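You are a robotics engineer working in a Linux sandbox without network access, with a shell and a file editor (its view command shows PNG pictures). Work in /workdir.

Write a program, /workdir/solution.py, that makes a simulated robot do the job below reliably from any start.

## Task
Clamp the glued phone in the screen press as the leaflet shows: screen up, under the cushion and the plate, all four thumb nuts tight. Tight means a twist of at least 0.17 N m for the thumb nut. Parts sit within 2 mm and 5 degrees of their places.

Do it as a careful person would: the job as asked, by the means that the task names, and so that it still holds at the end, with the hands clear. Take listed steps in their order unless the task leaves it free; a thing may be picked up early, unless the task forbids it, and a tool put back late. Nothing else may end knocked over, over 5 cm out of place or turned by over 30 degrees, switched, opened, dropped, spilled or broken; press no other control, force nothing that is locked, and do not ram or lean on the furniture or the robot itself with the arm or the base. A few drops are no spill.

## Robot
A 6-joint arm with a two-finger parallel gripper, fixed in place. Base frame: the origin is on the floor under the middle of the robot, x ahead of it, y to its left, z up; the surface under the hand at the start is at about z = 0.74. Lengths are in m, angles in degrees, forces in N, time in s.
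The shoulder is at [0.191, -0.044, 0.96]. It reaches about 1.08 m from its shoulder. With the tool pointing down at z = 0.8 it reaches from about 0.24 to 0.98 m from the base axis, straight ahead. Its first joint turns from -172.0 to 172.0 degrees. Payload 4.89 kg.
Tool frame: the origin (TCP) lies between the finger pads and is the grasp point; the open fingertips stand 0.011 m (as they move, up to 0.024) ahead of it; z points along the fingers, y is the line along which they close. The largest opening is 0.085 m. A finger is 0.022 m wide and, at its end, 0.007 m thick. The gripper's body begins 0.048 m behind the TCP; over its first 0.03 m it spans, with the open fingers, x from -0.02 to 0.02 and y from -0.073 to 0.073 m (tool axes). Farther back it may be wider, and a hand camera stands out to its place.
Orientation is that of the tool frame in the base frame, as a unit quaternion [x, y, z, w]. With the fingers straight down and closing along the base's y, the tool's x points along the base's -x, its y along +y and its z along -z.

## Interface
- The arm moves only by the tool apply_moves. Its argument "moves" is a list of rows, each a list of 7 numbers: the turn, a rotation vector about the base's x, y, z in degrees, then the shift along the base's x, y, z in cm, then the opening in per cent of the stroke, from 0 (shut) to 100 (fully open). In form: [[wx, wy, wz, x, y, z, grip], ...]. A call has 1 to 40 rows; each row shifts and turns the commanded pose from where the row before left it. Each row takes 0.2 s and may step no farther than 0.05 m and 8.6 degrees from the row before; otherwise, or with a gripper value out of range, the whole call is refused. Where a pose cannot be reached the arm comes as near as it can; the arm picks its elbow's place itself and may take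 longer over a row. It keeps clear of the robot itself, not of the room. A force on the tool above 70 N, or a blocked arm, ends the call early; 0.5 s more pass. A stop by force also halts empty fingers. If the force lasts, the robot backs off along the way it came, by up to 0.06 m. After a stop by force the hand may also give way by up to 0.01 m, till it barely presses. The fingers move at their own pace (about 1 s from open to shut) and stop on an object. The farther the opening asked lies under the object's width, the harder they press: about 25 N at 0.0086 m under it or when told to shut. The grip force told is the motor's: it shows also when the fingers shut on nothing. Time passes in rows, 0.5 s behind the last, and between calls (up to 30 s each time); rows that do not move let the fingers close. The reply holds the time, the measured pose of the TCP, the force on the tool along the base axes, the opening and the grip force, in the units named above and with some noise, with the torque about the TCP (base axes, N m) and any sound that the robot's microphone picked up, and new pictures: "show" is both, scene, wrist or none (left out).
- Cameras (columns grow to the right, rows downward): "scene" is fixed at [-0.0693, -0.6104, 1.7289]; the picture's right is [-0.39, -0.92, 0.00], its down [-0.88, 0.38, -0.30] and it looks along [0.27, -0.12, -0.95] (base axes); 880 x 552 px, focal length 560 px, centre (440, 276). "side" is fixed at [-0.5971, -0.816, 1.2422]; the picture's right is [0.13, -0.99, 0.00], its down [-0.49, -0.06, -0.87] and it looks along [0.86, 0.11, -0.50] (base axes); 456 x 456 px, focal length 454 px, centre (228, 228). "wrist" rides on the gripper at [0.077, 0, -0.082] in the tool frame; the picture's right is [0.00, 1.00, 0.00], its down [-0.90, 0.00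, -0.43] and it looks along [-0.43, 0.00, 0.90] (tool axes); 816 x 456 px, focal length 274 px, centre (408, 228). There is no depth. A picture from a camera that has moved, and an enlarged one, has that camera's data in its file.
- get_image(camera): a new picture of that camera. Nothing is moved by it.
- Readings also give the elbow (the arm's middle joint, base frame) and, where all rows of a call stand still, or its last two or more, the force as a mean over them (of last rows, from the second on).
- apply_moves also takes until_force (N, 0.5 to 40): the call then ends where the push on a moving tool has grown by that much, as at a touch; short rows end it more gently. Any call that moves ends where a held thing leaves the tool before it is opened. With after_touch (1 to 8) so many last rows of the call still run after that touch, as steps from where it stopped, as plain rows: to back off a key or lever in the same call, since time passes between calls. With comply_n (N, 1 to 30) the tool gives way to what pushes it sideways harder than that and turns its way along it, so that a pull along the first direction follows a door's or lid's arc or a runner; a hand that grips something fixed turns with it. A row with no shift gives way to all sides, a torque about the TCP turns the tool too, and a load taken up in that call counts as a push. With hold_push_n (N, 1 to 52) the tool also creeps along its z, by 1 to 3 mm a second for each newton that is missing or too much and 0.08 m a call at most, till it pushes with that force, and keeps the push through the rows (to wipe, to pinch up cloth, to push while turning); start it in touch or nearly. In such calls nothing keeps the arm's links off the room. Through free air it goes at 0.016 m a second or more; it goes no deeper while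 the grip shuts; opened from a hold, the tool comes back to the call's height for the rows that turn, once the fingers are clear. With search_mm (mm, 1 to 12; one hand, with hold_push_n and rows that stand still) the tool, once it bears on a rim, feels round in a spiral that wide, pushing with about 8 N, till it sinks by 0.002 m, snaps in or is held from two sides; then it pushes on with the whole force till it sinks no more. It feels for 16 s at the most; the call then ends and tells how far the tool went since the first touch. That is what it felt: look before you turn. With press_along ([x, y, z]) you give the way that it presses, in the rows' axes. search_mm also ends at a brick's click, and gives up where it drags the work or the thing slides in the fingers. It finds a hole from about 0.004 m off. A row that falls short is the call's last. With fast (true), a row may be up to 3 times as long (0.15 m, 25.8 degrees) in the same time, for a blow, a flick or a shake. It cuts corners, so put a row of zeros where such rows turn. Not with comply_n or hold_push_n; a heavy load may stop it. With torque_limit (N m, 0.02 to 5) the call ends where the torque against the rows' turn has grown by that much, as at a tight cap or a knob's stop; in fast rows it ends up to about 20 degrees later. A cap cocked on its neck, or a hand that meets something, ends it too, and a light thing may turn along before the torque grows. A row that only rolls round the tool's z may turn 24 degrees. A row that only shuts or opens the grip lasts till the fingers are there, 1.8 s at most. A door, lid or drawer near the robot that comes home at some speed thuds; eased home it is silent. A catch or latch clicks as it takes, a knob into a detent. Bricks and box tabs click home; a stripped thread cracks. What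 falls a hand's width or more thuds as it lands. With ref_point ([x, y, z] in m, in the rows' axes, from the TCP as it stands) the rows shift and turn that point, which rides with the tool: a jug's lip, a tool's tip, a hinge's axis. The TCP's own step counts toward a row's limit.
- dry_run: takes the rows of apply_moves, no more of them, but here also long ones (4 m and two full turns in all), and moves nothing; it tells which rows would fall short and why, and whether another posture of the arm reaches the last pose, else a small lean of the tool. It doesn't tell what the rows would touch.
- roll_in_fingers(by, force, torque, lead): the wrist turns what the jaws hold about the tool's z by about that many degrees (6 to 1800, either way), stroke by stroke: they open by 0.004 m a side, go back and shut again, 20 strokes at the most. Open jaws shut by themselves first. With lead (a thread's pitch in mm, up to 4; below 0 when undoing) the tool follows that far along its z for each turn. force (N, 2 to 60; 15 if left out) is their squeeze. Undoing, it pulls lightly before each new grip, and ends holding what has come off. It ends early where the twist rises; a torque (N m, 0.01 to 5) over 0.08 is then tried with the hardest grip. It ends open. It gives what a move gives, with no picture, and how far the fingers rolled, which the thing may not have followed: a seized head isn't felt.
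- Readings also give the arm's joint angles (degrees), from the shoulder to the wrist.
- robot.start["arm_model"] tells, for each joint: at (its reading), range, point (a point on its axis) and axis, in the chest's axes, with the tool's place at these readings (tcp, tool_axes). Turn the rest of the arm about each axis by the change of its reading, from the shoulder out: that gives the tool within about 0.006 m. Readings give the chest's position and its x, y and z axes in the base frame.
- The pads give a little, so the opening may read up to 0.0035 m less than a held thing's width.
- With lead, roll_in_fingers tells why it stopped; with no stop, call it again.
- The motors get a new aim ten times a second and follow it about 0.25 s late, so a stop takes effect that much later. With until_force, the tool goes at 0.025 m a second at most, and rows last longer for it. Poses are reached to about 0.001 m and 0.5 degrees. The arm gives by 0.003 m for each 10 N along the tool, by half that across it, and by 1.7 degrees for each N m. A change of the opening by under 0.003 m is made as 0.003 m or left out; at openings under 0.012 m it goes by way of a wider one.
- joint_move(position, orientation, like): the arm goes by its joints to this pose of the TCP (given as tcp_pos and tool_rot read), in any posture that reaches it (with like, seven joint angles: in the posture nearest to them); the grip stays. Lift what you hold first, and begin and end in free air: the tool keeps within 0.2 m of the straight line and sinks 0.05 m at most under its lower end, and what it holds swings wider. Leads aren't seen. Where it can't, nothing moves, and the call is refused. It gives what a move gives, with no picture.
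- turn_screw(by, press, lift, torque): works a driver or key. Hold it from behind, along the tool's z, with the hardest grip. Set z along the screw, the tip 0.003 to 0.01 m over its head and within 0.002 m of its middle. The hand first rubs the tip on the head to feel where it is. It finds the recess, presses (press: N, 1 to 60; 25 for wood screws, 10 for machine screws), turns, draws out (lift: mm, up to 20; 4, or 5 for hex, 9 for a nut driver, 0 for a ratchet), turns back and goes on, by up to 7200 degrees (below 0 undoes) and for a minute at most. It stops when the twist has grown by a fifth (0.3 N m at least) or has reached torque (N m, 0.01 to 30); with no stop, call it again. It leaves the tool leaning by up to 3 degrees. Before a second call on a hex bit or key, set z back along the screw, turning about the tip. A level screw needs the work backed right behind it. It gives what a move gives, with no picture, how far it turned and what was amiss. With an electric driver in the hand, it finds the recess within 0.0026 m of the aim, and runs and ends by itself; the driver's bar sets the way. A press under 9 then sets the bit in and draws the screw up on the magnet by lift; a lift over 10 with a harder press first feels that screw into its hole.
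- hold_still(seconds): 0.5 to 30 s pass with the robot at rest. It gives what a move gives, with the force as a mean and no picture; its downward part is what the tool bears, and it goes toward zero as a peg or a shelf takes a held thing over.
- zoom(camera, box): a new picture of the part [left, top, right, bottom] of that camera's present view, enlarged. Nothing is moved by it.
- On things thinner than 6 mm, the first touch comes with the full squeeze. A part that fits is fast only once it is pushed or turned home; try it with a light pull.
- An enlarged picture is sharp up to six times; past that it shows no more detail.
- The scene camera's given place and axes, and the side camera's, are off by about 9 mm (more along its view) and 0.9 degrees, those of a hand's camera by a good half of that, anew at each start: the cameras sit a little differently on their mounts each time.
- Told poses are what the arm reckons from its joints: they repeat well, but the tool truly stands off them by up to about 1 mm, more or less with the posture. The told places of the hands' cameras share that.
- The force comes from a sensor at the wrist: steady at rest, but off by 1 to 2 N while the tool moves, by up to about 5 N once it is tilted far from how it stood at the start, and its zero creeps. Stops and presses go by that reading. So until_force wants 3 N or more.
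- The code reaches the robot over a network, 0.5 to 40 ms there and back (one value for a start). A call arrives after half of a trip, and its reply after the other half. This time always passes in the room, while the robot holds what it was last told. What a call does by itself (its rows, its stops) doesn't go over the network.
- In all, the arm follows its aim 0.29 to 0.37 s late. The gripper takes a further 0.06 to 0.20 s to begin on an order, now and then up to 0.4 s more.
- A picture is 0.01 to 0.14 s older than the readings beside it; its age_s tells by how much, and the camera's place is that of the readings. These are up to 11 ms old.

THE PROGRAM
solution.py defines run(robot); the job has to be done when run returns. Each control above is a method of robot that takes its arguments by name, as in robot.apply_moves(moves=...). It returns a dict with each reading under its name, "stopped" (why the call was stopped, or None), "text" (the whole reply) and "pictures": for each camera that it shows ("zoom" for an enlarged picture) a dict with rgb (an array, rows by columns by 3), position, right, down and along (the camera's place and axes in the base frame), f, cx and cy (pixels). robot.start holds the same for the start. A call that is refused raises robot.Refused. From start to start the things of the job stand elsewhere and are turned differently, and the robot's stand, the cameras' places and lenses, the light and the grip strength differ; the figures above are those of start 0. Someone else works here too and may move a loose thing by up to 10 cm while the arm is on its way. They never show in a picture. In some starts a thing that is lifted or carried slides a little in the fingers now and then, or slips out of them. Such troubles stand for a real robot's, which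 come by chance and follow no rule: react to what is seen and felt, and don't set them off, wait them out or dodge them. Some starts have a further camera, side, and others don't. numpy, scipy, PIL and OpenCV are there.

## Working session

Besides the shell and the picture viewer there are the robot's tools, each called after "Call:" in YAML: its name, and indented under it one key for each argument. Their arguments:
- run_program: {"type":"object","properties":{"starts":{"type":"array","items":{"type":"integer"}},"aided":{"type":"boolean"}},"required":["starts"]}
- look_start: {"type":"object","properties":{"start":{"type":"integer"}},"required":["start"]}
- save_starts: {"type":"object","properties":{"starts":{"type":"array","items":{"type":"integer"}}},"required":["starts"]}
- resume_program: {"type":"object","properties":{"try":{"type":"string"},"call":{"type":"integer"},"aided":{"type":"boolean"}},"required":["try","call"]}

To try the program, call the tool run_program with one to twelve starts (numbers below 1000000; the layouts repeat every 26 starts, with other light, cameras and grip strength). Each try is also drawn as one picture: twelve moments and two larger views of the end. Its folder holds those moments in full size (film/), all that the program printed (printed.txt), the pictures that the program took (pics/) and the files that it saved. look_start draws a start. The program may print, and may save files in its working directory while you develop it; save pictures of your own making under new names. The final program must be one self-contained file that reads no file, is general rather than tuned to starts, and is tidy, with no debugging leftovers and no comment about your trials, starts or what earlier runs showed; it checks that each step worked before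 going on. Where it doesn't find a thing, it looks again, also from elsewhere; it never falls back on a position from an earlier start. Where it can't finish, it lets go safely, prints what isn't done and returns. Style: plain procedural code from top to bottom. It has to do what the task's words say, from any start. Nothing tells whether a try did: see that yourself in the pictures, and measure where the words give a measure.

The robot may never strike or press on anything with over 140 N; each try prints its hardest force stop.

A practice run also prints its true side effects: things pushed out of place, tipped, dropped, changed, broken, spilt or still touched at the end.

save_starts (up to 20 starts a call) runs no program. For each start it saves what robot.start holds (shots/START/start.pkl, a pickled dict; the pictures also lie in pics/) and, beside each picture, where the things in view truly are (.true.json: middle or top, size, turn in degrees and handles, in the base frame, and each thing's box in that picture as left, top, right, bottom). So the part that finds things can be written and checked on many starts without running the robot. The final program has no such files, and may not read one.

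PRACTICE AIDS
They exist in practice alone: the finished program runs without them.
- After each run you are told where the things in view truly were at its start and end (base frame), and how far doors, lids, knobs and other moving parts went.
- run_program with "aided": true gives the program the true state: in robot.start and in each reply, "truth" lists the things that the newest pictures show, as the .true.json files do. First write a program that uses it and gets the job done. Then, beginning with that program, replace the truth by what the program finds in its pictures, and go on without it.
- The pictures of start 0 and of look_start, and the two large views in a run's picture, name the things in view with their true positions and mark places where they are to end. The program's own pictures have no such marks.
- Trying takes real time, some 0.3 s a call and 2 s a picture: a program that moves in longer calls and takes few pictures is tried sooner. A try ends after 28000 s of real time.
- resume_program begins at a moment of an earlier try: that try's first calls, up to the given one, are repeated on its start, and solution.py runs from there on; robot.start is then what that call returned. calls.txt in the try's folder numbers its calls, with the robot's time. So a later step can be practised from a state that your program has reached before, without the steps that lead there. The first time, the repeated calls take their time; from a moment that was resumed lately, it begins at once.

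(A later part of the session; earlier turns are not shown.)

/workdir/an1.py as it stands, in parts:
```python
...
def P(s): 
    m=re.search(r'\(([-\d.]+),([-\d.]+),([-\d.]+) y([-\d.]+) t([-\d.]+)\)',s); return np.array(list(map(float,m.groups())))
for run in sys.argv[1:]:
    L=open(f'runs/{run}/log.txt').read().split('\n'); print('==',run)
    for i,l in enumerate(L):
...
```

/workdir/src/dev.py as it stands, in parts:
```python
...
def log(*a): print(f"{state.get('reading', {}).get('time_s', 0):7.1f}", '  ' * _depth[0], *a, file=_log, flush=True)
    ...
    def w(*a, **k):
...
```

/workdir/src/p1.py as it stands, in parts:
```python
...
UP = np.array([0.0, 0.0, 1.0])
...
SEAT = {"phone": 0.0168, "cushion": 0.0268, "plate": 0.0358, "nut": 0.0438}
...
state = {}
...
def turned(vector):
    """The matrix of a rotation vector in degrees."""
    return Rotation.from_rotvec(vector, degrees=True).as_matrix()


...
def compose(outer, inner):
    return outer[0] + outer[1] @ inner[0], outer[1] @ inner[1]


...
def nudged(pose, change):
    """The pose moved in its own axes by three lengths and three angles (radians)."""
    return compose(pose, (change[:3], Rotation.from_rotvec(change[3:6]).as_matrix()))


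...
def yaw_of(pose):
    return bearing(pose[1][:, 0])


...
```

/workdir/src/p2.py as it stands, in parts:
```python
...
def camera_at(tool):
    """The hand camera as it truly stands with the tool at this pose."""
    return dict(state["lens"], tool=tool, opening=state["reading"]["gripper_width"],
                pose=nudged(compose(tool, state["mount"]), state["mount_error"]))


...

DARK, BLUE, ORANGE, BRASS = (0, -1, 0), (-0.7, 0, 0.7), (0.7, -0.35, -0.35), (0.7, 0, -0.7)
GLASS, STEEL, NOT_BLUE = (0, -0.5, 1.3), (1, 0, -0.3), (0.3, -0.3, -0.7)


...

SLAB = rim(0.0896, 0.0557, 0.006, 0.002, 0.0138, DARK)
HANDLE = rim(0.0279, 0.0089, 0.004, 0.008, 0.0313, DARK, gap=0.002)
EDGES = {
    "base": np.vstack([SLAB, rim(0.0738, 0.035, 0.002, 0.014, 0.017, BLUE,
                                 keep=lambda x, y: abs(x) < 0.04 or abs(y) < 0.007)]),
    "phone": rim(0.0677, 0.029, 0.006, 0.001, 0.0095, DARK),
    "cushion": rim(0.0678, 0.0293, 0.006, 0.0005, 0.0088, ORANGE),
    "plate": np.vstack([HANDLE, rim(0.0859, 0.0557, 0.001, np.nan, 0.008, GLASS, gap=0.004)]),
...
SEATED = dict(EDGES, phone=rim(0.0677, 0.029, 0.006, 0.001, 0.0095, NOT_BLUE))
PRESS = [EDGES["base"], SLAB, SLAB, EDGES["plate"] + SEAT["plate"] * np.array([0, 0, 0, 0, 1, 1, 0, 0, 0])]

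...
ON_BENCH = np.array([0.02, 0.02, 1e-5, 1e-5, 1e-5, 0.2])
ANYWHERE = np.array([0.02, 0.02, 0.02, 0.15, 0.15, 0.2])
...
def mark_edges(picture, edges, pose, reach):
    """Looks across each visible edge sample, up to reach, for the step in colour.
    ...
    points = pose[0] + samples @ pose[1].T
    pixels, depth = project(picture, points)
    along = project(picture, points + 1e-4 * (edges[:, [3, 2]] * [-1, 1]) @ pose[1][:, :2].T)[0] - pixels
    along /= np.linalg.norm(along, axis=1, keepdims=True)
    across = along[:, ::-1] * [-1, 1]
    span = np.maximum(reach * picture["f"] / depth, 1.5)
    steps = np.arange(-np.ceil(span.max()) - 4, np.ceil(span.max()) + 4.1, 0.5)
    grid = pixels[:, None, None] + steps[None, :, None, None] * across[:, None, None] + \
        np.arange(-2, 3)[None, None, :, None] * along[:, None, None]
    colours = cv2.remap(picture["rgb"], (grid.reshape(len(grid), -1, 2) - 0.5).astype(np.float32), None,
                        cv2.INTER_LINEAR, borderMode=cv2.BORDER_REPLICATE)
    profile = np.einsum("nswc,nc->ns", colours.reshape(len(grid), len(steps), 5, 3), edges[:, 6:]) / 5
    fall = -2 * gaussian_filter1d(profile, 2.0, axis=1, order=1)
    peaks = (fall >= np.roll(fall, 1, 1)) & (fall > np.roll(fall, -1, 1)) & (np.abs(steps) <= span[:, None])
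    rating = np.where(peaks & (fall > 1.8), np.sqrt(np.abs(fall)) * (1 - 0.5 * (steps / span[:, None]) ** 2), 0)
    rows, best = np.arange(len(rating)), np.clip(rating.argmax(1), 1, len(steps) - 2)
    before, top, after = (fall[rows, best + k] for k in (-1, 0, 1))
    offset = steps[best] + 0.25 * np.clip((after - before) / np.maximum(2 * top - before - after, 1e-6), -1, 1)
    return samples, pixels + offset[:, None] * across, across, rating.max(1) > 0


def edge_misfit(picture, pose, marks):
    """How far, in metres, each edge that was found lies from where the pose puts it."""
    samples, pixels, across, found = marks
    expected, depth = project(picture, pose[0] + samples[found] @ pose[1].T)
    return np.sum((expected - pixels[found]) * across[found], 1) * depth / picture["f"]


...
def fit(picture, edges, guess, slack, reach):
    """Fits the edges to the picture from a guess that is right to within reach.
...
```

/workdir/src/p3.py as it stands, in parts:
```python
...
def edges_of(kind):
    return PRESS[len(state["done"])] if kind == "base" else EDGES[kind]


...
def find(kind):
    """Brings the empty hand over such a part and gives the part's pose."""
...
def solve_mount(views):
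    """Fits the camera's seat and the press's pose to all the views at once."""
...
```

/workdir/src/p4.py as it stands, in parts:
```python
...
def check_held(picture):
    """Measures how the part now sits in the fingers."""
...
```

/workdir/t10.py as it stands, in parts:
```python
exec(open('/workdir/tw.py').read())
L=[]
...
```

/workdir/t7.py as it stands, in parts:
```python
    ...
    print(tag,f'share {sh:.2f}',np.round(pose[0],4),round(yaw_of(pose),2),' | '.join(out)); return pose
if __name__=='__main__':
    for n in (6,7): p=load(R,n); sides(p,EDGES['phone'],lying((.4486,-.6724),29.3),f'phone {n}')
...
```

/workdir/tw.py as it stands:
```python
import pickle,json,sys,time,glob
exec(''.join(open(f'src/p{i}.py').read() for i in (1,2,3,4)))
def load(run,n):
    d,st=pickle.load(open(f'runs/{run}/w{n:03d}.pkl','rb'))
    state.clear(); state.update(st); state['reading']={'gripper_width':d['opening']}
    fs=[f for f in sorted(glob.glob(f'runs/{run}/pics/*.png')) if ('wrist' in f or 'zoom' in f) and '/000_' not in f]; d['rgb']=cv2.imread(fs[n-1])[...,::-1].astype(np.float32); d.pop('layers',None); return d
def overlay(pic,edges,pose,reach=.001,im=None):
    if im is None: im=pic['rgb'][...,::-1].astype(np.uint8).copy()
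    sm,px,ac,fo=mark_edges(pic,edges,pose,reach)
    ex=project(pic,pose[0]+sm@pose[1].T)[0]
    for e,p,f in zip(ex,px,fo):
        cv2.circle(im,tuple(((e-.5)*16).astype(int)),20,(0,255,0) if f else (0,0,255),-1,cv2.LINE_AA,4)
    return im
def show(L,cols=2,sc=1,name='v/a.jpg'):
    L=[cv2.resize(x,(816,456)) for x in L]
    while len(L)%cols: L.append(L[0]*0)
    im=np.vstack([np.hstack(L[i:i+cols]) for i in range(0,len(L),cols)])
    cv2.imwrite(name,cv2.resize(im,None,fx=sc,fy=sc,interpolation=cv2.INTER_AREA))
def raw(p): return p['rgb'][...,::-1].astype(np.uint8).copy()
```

View /workdir/v/a.jpg

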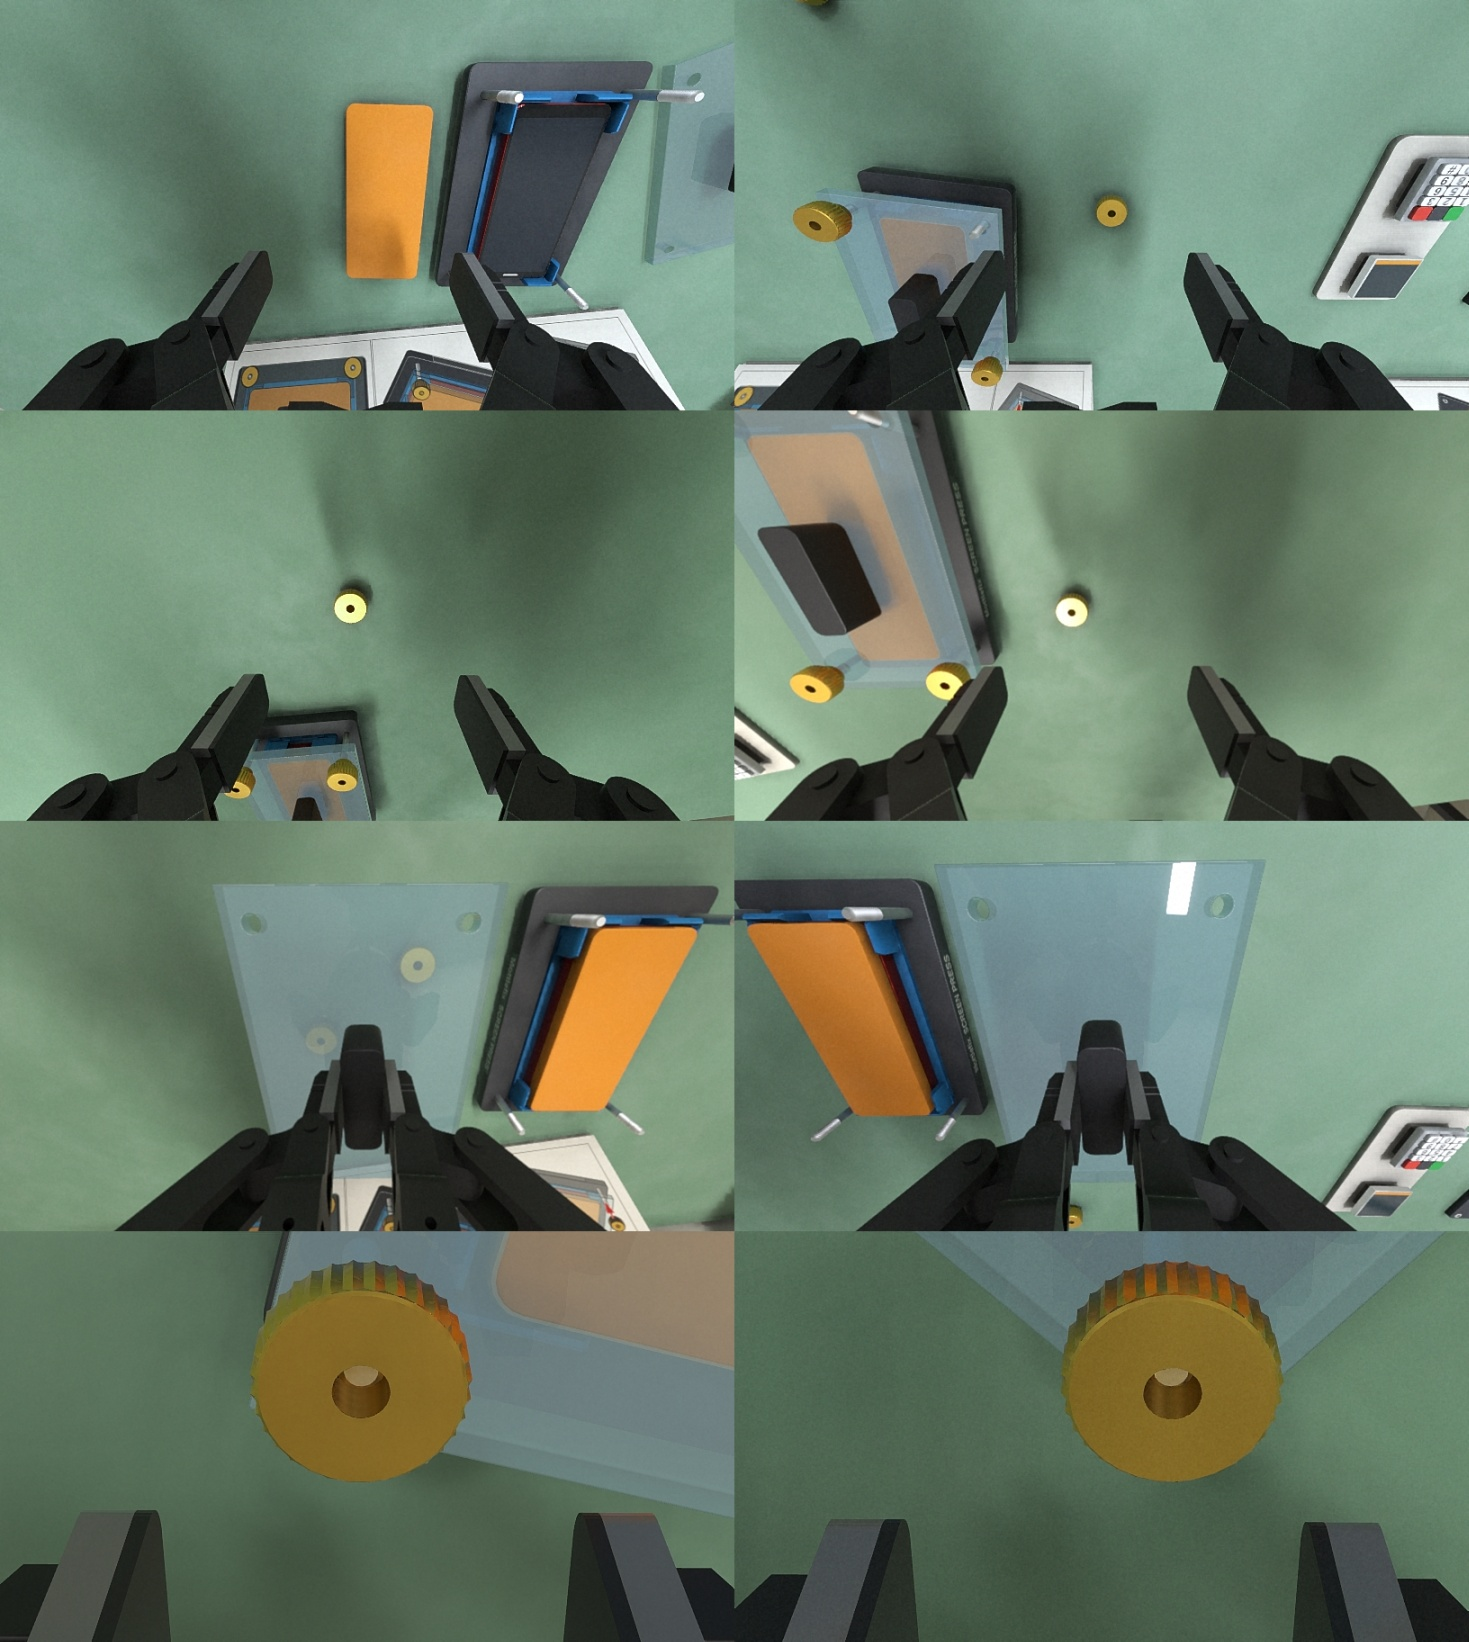

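```bash
cd /workdir && cat > ed.py <<'EOF'
def sub(f,a,b,n=1):
    s=open(f).read(); assert s.count(a)>=1,(f,a)
    if n==1: assert s.count(a)==1,(f,a,s.count(a))
    open(f,'w').write(s.replace(a,b))
def swap(f,name,new):
    import re
    s=open(f).read(); m=re.search(r'^def '+name+r'\(.*?(?=^\S|\Z)',s,re.S|re.M) if False else None
    i=s.index('def '+name+'('); assert i==0 or s[i-1]=='\n'
    j=s.find('\n\n\n',i); j=len(s.rstrip('\n')) if j<0 else j
    open(f,'w').write(s[:i]+new.strip('\n')+s[j:])
P1,P2,P3,P4=[f'src/p{i}.py' for i in (1,2,3,4)]
EOF
python3 - <<'EOF'
exec(open('ed.py').read())
sub(P2,'''DARK, BLUE, ORANGE, BRASS = (0, -1, 0), (-0.7, 0, 0.7), (0.7, -0.35, -0.35), (0.7, 0, -0.7)
GLASS, STEEL, NOT_BLUE = (0, -0.5, 1.3), (1, 0, -0.3), (0.3, -0.3, -0.7)
''','''# Weights on red, green and blue, and on their logarithms, whose differences shadows don't change.
DARK, GREY, BLACK = (0, -1, 0, 0, 0, 0), (0, 0, 0, 1, -2, 1), (0, -0.3, 0, 0.5, -1.2, 0.5)
BLUE, NOT_BLUE = (-0.7, 0, 0.7, 0, 0, 0), (0.3, -0.3, -0.7, 0, 0, 0)
ORANGE, BRASS = (0.7, -0.35, -0.35, 0, 0, 0), (0.7, 0, -0.7, 0, 0, 0)
GLASS, STEEL = (0, -0.5, 1.3, 0, 0, 0), (1, 0, -0.3, 0, 0, 0)
''')
sub(P2,'0.002, 0.0138, DARK)','0.002, 0.0138, GREY)')
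sub(P2,'0.001, 0.0095, DARK)','0.001, 0.0095, BLACK)')
sub(P2,'''PRESS = [EDGES["base"], SLAB, SLAB, EDGES["plate"] + SEAT["plate"] * np.array([0, 0, 0, 0, 1, 1, 0, 0, 0])]''','''PRESS = [EDGES["base"], SLAB, SLAB, EDGES["plate"] + SEAT["plate"] * np.isin(range(12), (4, 5))]''')
sub(P2,'''        np.arange(-2, 3)[None, None, :, None] * along[:, None, None]''','''        np.arange(-3, 4)[None, None, :, None] * along[:, None, None]''')
sub(P2,'''    profile = np.einsum("nswc,nc->ns", colours.reshape(len(grid), len(steps), 5, 3), edges[:, 6:]) / 5
''','''    colours = colours.reshape(*grid.shape[:3], 3).mean(2)
    profile = np.einsum("nsc,nc->ns", np.dstack([colours, 100 * np.log(colours + 12)]), edges[:, 6:])
''')
EOF
cat > bench1.py <<'EOF'
# replay calibration + slab/phone fits
exec(open('/workdir/tw.py').read())
import re
def P(s):
    m=re.findall(r'\(([-\d.]+),([-\d.]+),([-\d.]+) y([-\d.]+) t([-\d.]+)\)',s)[-1]; v=list(map(float,m)); return np.array(v[:3]),turned(UP*v[3])
def calib(run):
    L=open(f'runs/{run}/log.txt').read().split('\n')
    i=[k for k,l in enumerate(L) if ' mount ' in l]
    ns=[int(re.search(r'fit w(\d+)',l)[1]) for l in L[:i[0] if i else 19] if 'e250 s0.02' in l][-4:]
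    views=[];shares=[]
    for n in ns:
        p=load(run,n); best=max((fit(p,EDGES['base'],nudged(state['base'],np.r_[x,y,0,0,0,0]),ANYWHERE,.008) for x in (0,-.008,.008) for y in (0,-.008,.008)),key=lambda r:r[1])
        views.append((p,mark_edges(p,EDGES['base'],best[0],.001))); shares.append(round(float(best[1]),2))
    if i: state['bench']=float(re.search(r'bench (\S+)',L[i[-1]])[1])
    old=L[i[-1]].split('mount')[1] if i else ''
    solve_mount(views); err=state['mount_error'].copy(); base=state['base']
    res=[np.round(1e3*np.median(np.abs(edge_misfit(dict(p,pose=nudged(compose(p['tool'],state['mount']),err)),base,m))),2) for p,m in views]
    print(run,shares,np.round(err*1e3,2),np.round(base[0],4),round(yaw_of(base),2),np.array(res)); 
    if V: print('      old',old)
    return L,err,base
def reload(run,n,err):
    p=load(run,n); p['pose']=nudged(compose(p['tool'],state['mount']),err); return p
V=1
if __name__=='__main__':
  for run in sys.argv[1:]:
    L,err,base=calib(run); out=[]
    for k,l in enumerate(L):
        m=re.search(r'fit w(\d+) e(\d+) s0.002',l)
        if m and len(out)<5:
            p=reload(run,int(m[1]),err); kind,g=state['held']; state['reading']['gripper_width']=p['opening']; check_held(p); h=state['held'][1]
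            s=f"{kind[:2]} {np.round(h[0]*1e3,1)} y{yaw_of(h):.1f}"
            if kind!='nut':
                p['held']=kind,compose(p['tool'],h); b,sh=fit(p,edges_of('base'),state['base'],ON_BENCH,.005); s+=f" B{sh:.2f} {np.round((b[0]-base[0])[:2]*1e3,1)}"
            out.append(s)
    print('      ',' | '.join(out),flush=True)
EOF
python3 bench1.py 008_start6 010_start{0,1,2,4,8,10,11,12,15,18,21}
```

```text
008_start6 [0.86, 0.9, 0.88, 0.73] [-0.37  2.47 -5.09 -6.74  0.32  4.98] [ 0.4358 -0.4748  0.7404] 137.12 [0.2  0.2  0.12 0.23]
      old  [-0.75  2.81 -4.07 -4.27  1.52  4.93] bench 0.74038 (0.4358,-0.4749,0.7404 y137.2 t0.0)
       ph [ 1.1  0.6 19.3] y0.1 B0.59 [ 1.4 -0. ] | cu [-0.2  0.6 20. ] y-0.3 B0.69 [-1.   1.8] | pl [-0.1  0.7 35.7] y0.3 B0.70 [-3.   0.5] | nu [-0.5  0.6 26.7] y0.0 | nu [ 0.7  0.6 28.9] y0.0
010_start0 [0.96, 0.92, 0.94, 0.72] [  2.57  -0.56   0.35 -12.68   1.26  -3.95] [ 0.2356 -0.7701  0.7397] 126.98 [0.15 0.2  0.15 0.26]
      old  [  2.53  -1.18   1.08 -14.07   0.42   2.15] bench 0.73969 (0.2357,-0.7701,0.7397 y126.6 t0.0)
       ph [ 0.5 -0.4 21.2] y-0.2 B0.55 [ 0.4 -0.7] | cu [ 0.7 -0.3 21.1] y0.5 B0.72 [ 0.5 -0.6] | pl [-0.3 -0.5 35.5] y0.4 B0.54 [-3.2 -0.8] | nu [-0.8 -0.3 29. ] y-0.0 | nu [-1.  -0.3 28.4] y0.0
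010_start1 [0.95, 0.97, 0.81, 0.95] [-0.17  2.85  6.46 -9.51 -2.19 -0.7 ] [ 0.1096 -0.6904  0.7426] 64.95 [0.25 0.11 0.29 0.17]
      old  [-0.71  3.62  7.63 -4.8  -0.64  4.23] bench 0.74257 (0.1094,-0.6906,0.7426 y64.8 t0.0)
       ph [ 0.4  0.2 20.6] y-0.1 B0.63 [0.1 0.6] | cu [ 0.9  0.2 18.8] y0.1 B0.84 [0.7 0.4] | pl [-0.2  0.3 36.2] y0.0 B0.47 [-1.6  1.5] | nu [-0.9  0.2 28.4] y-0.0 | nu [-0.2  0.3 27.2] y0.0
010_start2 [0.95, 0.95, 0.9, 0.77] [ -1.84  -1.44   3.89 -13.52   5.46   4.38] [ 0.6075 -0.4009  0.7403] -1.58 [0.15 0.15 0.19 0.19]
      old  [ -1.13  -1.36   4.57 -11.93   2.17   4.98] bench 0.74028 (0.6075,-0.4009,0.7403 y-1.6 t0.0)
       ph [ 0.6  0.2 20.9] y-0.1 B0.60 [-0.1 -0.1] | cu [ 0.1  0.2 20.1] y0.0 B0.84 [-0.2  0.2] | pl [ 0.5  0.1 34.2] y0.0 B0.55 [-0.4 -2. ] | nu [-1.5  0.3 27.7] y0.0 | nu [-1.1  0.2 28.2] y0.0
010_start4 [0.95, 0.92, 0.91, 0.84] [ 1.99 -4.3   4.17 -2.29  1.74 -4.82] [0.6826 0.0574 0.7406] 37.64 [0.15 0.2  0.14 0.15]
      old  [ 2.56 -4.45  5.1  -2.02 -0.98 -4.14] bench 0.74062 (0.6827,0.0574,0.7406 y37.6 t0.0)
       ph [ 0.4 -0.2 19.7] y0.1 B0.55 [-0.7 -0.4] | cu [ 0.2 -0.2 20.3] y-0.1 B0.71 [-0.2  0. ] | pl [-0.1 -0.4 34.9] y0.0 B0.45 [ 1.9 -4.3] | nu [-0.2 -0.2 28. ] y-0.0 | nu [-1.1 -0.3 26.2] y-0.0
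010_start8 [0.84, 0.77, 0.9, 0.75] [ 2.6  -1.87  0.45 -5.25  0.98  3.45] [ 0.3455 -0.7381  0.7407] 121.38 [0.22 0.25 0.2  0.25]
      old  [ 1.73 -1.29  1.41 -1.76  3.95  4.68] bench 0.74074 (0.3454,-0.7382,0.7407 y121.3 t0.0)
       ph [ 0.5  0.9 20.9] y0.1 B0.48 [0.5 0.2] | cu [ 0.9  0.9 20.8] y0.3 B0.62 [-0.3 -0.3] | pl [ 0.4  0.8 33.7] y-0.0 B0.56 [2.  1.1] | pl [ 1.   0.8 38. ] y0.2 B0.49 [2.3 1. ] | pl [ 0.8  0.8 35.2] y-0.0 B0.39 [-2.2 -0.1]
010_start10 [0.96, 0.81, 0.85, 0.79] [  3.44  -5.99  -9.42  -6.08  -0.81 -13.24] [ 0.8172 -0.0097  0.74  ] -4.02 [0.15 0.19 0.33 0.21]
      old  [  2.72  -5.87  -8.62  -4.2    1.93 -13.17] bench 0.73998 (0.8174,-0.0098,0.7400 y-4.1 t0.0)
       ph [-1.  -0.1 20.7] y0.1 B0.60 [-0.8 -0.1] | cu [-0.3 -0.1 20.4] y-0.1 B0.66 [-2.  -1.8] | cu [ 0.7 -0.1 21.3] y0.2 B0.66 [-2.6 -1.4] | cu [ 1.1 -0.1 21.1] y-0.0 B0.64 [-2.4 -1.4] | cu [ 1.2 -0.1 20.8] y-0.1 B0.65 [-2.4 -1.9]
010_start11 [0.91, 0.79, 0.92, 0.7] [  5.19  -3.22  -0.75 -14.7  -14.69  -0.57] [0.7671 0.1341 0.7405] 25.07 [0.23 0.24 0.21 0.3 ]
      old  [  4.7   -4.04  -0.42 -16.65 -12.92   0.04] bench 0.74049 (0.7674,0.1343,0.7405 y24.9 t0.0)
       ph [-0.2 -0.1 21.3] y0.0 B0.56 [-0.3 -1. ]
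010_start12 [0.91, 0.97, 0.75] [  7.34  -2.54  -0.52  -9.34   3.71 -10.97] [ 0.5365 -0.2527  0.74  ] 98.92 [0.13 0.1  0.35]
      old 
       
010_start15 [0.9, 0.96, 0.92, 0.98] [-0.54 -0.23 10.62 -2.99  1.17  7.94] [0.4675 0.3897 0.7402] 2.79 [0.12 0.11 0.25 0.13]
      old  [-0.27  0.38 11.33  0.95 -0.76 11.3 ] bench 0.74018 (0.4675,0.3898,0.7402 y2.6 t0.0)
       ph [ 0.8 -0.7 21.1] y-0.2 B0.57 [-0.2 -0.5] | cu [ 1.4 -0.6 19.5] y-0.1 B0.81 [-1.5  0.2] | pl [ 0.4 -0.8 35.2] y-0.3 B0.50 [ 1.  -5.6] | pl [ 0.9 -0.6 33.7] y-0.3 B0.54 [-2.1  4.6] | nu [ 0.4 -0.7 27. ] y-0.0
010_start18 [0.94, 0.88, 0.95, 0.73] [-1.67 -0.56 -6.86 -0.32 -8.09  0.42] [0.4869 0.4938 0.7405] 71.8 [0.1  0.19 0.09 0.19]
      old  [ -1.25  -1.65  -6.09  -3.59 -10.54   5.09] bench 0.74052 (0.4869,0.4938,0.7405 y71.5 t0.0)
       ph [-0.1 -0.1 20.4] y-0.1 B0.58 [-0.1  0.1] | cu [-0.6 -0.1 21. ] y0.2 B0.78 [0.4 0.4] | cu [-0.3 -0.  20.1] y-0.4 B0.77 [-0.3  0.4] | cu [-0.9 -0.  20.3] y-0.0 B0.78 [-0.4  0.5] | cu [ 0.2 -0.  21.3] y-0.5 B0.76 [-1.4  0.4]
010_start21 [0.94, 0.93, 0.73, 0.92] [-4.27  2.21  4.05 -0.29 -1.07  3.07] [ 0.5737 -0.7437  0.7399] 51.79 [0.24 0.15 0.22 0.19]
      old  [-4.35  2.22  4.79  0.76 -0.01 -0.14] bench 0.73986 (0.5735,-0.7436,0.7399 y52.0 t0.0)
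       ph [-0.2 -0.4 21. ] y0.2 B0.65 [ 29.1 124.5] | cu [-0.2 -0.5 21.5] y0.2 B0.72 [ 28.4 124.7] | pl [ 0.1 -0.5 35.3] y0.4 B0.55 [ 30.4 122.6] | nu [-1.5 -0.5 28.5] y-0.0 | nu [-0.9 -0.4 28.3] y-0.0
```

```bash
cd /workdir && cat > t11.py <<'EOF'
import sys; sys.argv=sys.argv[:1]
__name__='x'
exec(open('/workdir/bench1.py').read())
def green(p):
    l=np.log(cv2.GaussianBlur(p['rgb'],(0,0),1.0)+10); g=l[...,1]-(l[...,0]+l[...,2])/2
    return cv2.cvtColor(np.clip(60+g*600,0,255).astype(np.uint8),cv2.COLOR_GRAY2BGR)
O=[]
for run,ns in (('010_start15',(19,)),('010_start0',(5,)),('010_start8',(10,)),('008_start6',(5,))):
    L,err,base=calib(run)
    for n in ns:
        p=reload(run,n,err); O+= [overlay(p,SLAB,base),overlay(p,SLAB,base,im=green(p))]
show(O,2,1)
EOF
python3 t11.py
```

```text
010_start15 [0.9, 0.96, 0.92, 0.98] [-0.54 -0.23 10.62 -2.99  1.17  7.94] [0.4675 0.3897 0.7402] 2.79 [0.12 0.11 0.25 0.13]
      old  [-0.27  0.38 11.33  0.95 -0.76 11.3 ] bench 0.74018 (0.4675,0.3898,0.7402 y2.6 t0.0)
010_start0 [0.96, 0.92, 0.94, 0.72] [  2.57  -0.56   0.35 -12.68   1.26  -3.95] [ 0.2356 -0.7701  0.7397] 126.98 [0.15 0.2  0.15 0.26]
      old  [  2.53  -1.18   1.08 -14.07   0.42   2.15] bench 0.73969 (0.2357,-0.7701,0.7397 y126.6 t0.0)
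010_start8 [0.84, 0.77, 0.9, 0.75] [ 2.6  -1.87  0.45 -5.25  0.98  3.45] [ 0.3455 -0.7381  0.7407] 121.38 [0.22 0.25 0.2  0.25]
      old  [ 1.73 -1.29  1.41 -1.76  3.95  4.68] bench 0.74074 (0.3454,-0.7382,0.7407 y121.3 t0.0)
008_start6 [0.86, 0.9, 0.88, 0.73] [-0.37  2.47 -5.09 -6.74  0.32  4.98] [ 0.4358 -0.4748  0.7404] 137.12 [0.2  0.2  0.12 0.23]
      old  [-0.75  2.81 -4.07 -4.27  1.52  4.93] bench 0.74038 (0.4358,-0.4749,0.7404 y137.2 t0.0)
```

View /workdir/v/a.jpg

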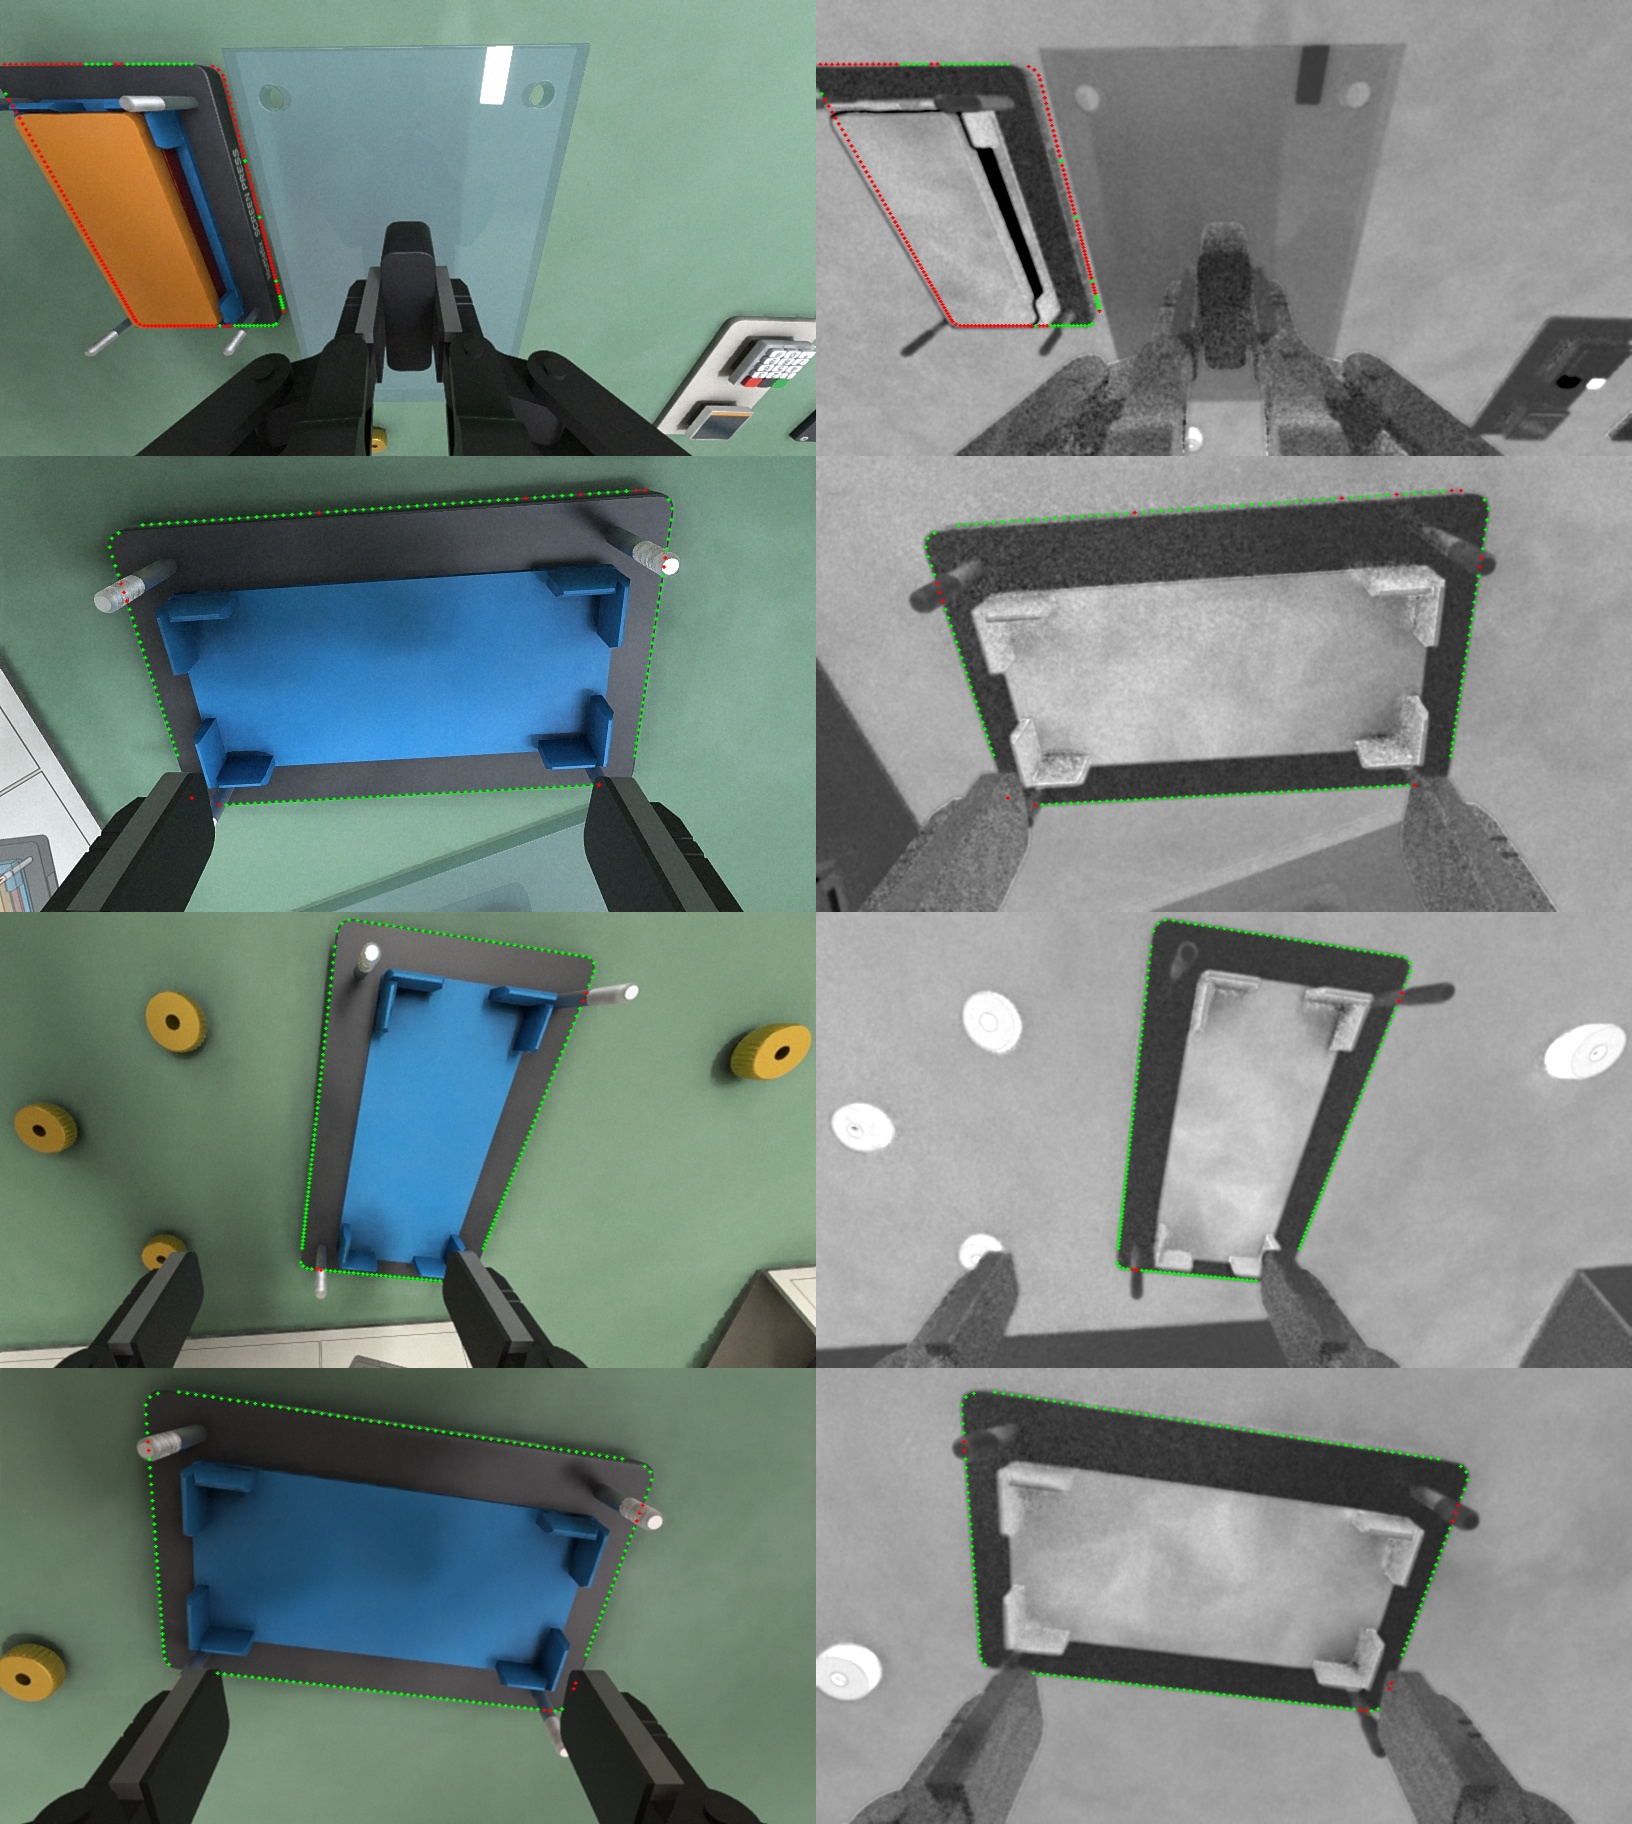

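```bash
cd /workdir && cat > ba3.py <<'EOF'
import sys; sys.argv=sys.argv[:1]
__name__='x'
exec(open('/workdir/bench1.py').read())
from scipy.optimize import least_squares
runs=['008_start6']+[f'010_start{i}' for i in (0,1,2,4,8,10,11,15,18,21)]
D=[]
_sm=solve_mount
def solve_mount(views): _sm(views); D.append(([({k:v for k,v in p.items() if k!='rgb'},m) for p,m in views],state['mount'],state['mount_error'].copy(),state['base']))
V=0
for r in runs: calib(r)
pickle.dump(D,open('ba3.pkl','wb'))
EOF
python3 ba3.py >/dev/null; cat > ba4.py <<'EOF'
exec(open('/workdir/tw.py').read())
from scipy.optimize import least_squares
D=pickle.load(open('ba3.pkl','rb'))
def res(v,g,d):
    views,mount,err,base=d; out=[]
    b=nudged(base,np.r_[v[6:8],0,0,0,v[8]])
    for p,(s,px,ac,fo) in views:
        s=s.copy(); slab=(s[:,2]<.0139); low=s[:,2]<.005
        s[slab,0]*=1+g[0]/.09; s[slab,1]*=1+g[1]/.056; s[slab&low,2]+=g[2]; s[slab&~low,2]+=g[3]
        s[~slab,0]*=1+g[4]/.074; s[~slab,1]*=1+g[5]/.035; s[~slab&(s[:,2]<.015),2]+=g[6]
        out.append(edge_misfit(dict(p,pose=nudged(compose(p['tool'],mount),v[:6])),b,(s,px,ac,fo)))
    return np.concatenate(out)
def f(x): return np.concatenate([res(x[7+9*i:16+9*i],x[:7],d) for i,d in enumerate(D)]+[x[7+9*i:13+9*i]/np.array([.004]*3+[.009]*3)*.0003*2 for i in range(len(D))]+[x[:7]*.3])*1e3
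x0=np.r_[np.zeros(7),np.concatenate([np.r_[d[2],0,0,0] for d in D])]
print(np.median(np.abs(f(x0))))
r=least_squares(f,x0,loss='cauchy',f_scale=.3,x_scale=1e-3,max_nfev=25)
print(np.median(np.abs(r.fun)),np.round(r.x[:7]*1e3,2))
for i,d in enumerate(D): print(np.round((r.x-x0)[7+9*i:16+9*i]*1e3,2), np.median(np.abs(res(r.x[7+9*i:16+9*i],r.x[:7],d)))*1e3)
EOF
time python3 ba4.py
```

```text
0.1799237043588389
0.09566272575262717 [ 0.13 -0.03  9.26 -0.75  0.34  0.13  2.04]
[-0.52  0.74  0.81  3.79  2.15 -3.82 -0.15  0.18  4.52] 0.12037338799090543
[-0.12 -0.13  0.57  0.29  0.58 -1.74 -0.11  0.04  1.9 ] 0.09393088948662948
[ 0.5   0.76  0.56  4.63 -2.54  2.93 -0.02  0.02 -2.99] 0.09749294599622141
[-0.36  0.49  0.7   2.8   2.09 -3.34  0.14 -0.05  4.28] 0.09296253487158868
[-0.25  0.66  0.83  3.34  1.43 -3.21  0.24 -0.11  3.98] 0.09700299378451727
[-0.65  1.24  0.8   6.03  2.43 -3.37 -0.16  0.19  3.75] 0.1099647498633752
[ 0.15  0.2   0.5   2.12 -0.66 -1.07 -0.04 -0.05  0.19] 0.0942319061486418
[ 0.33 -0.33  0.49 -0.36 -1.83  1.45  0.04 -0.02 -3.29] 0.13513815087018358
[ 0.61  0.59  0.58  3.82 -3.13  2.88  0.    0.01 -3.79] 0.07816801309548738
[ 0.15 -0.26  0.47 -0.   -0.82  0.28  0.04 -0.   -0.49] 0.06474785426131793
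[-0.04  0.87  0.55  4.83  1.49 -7.49  0.1   0.29  7.59] 0.09392269171522025
real	0m8.311s
user	0m11.554s
sys	0m0.060s
```

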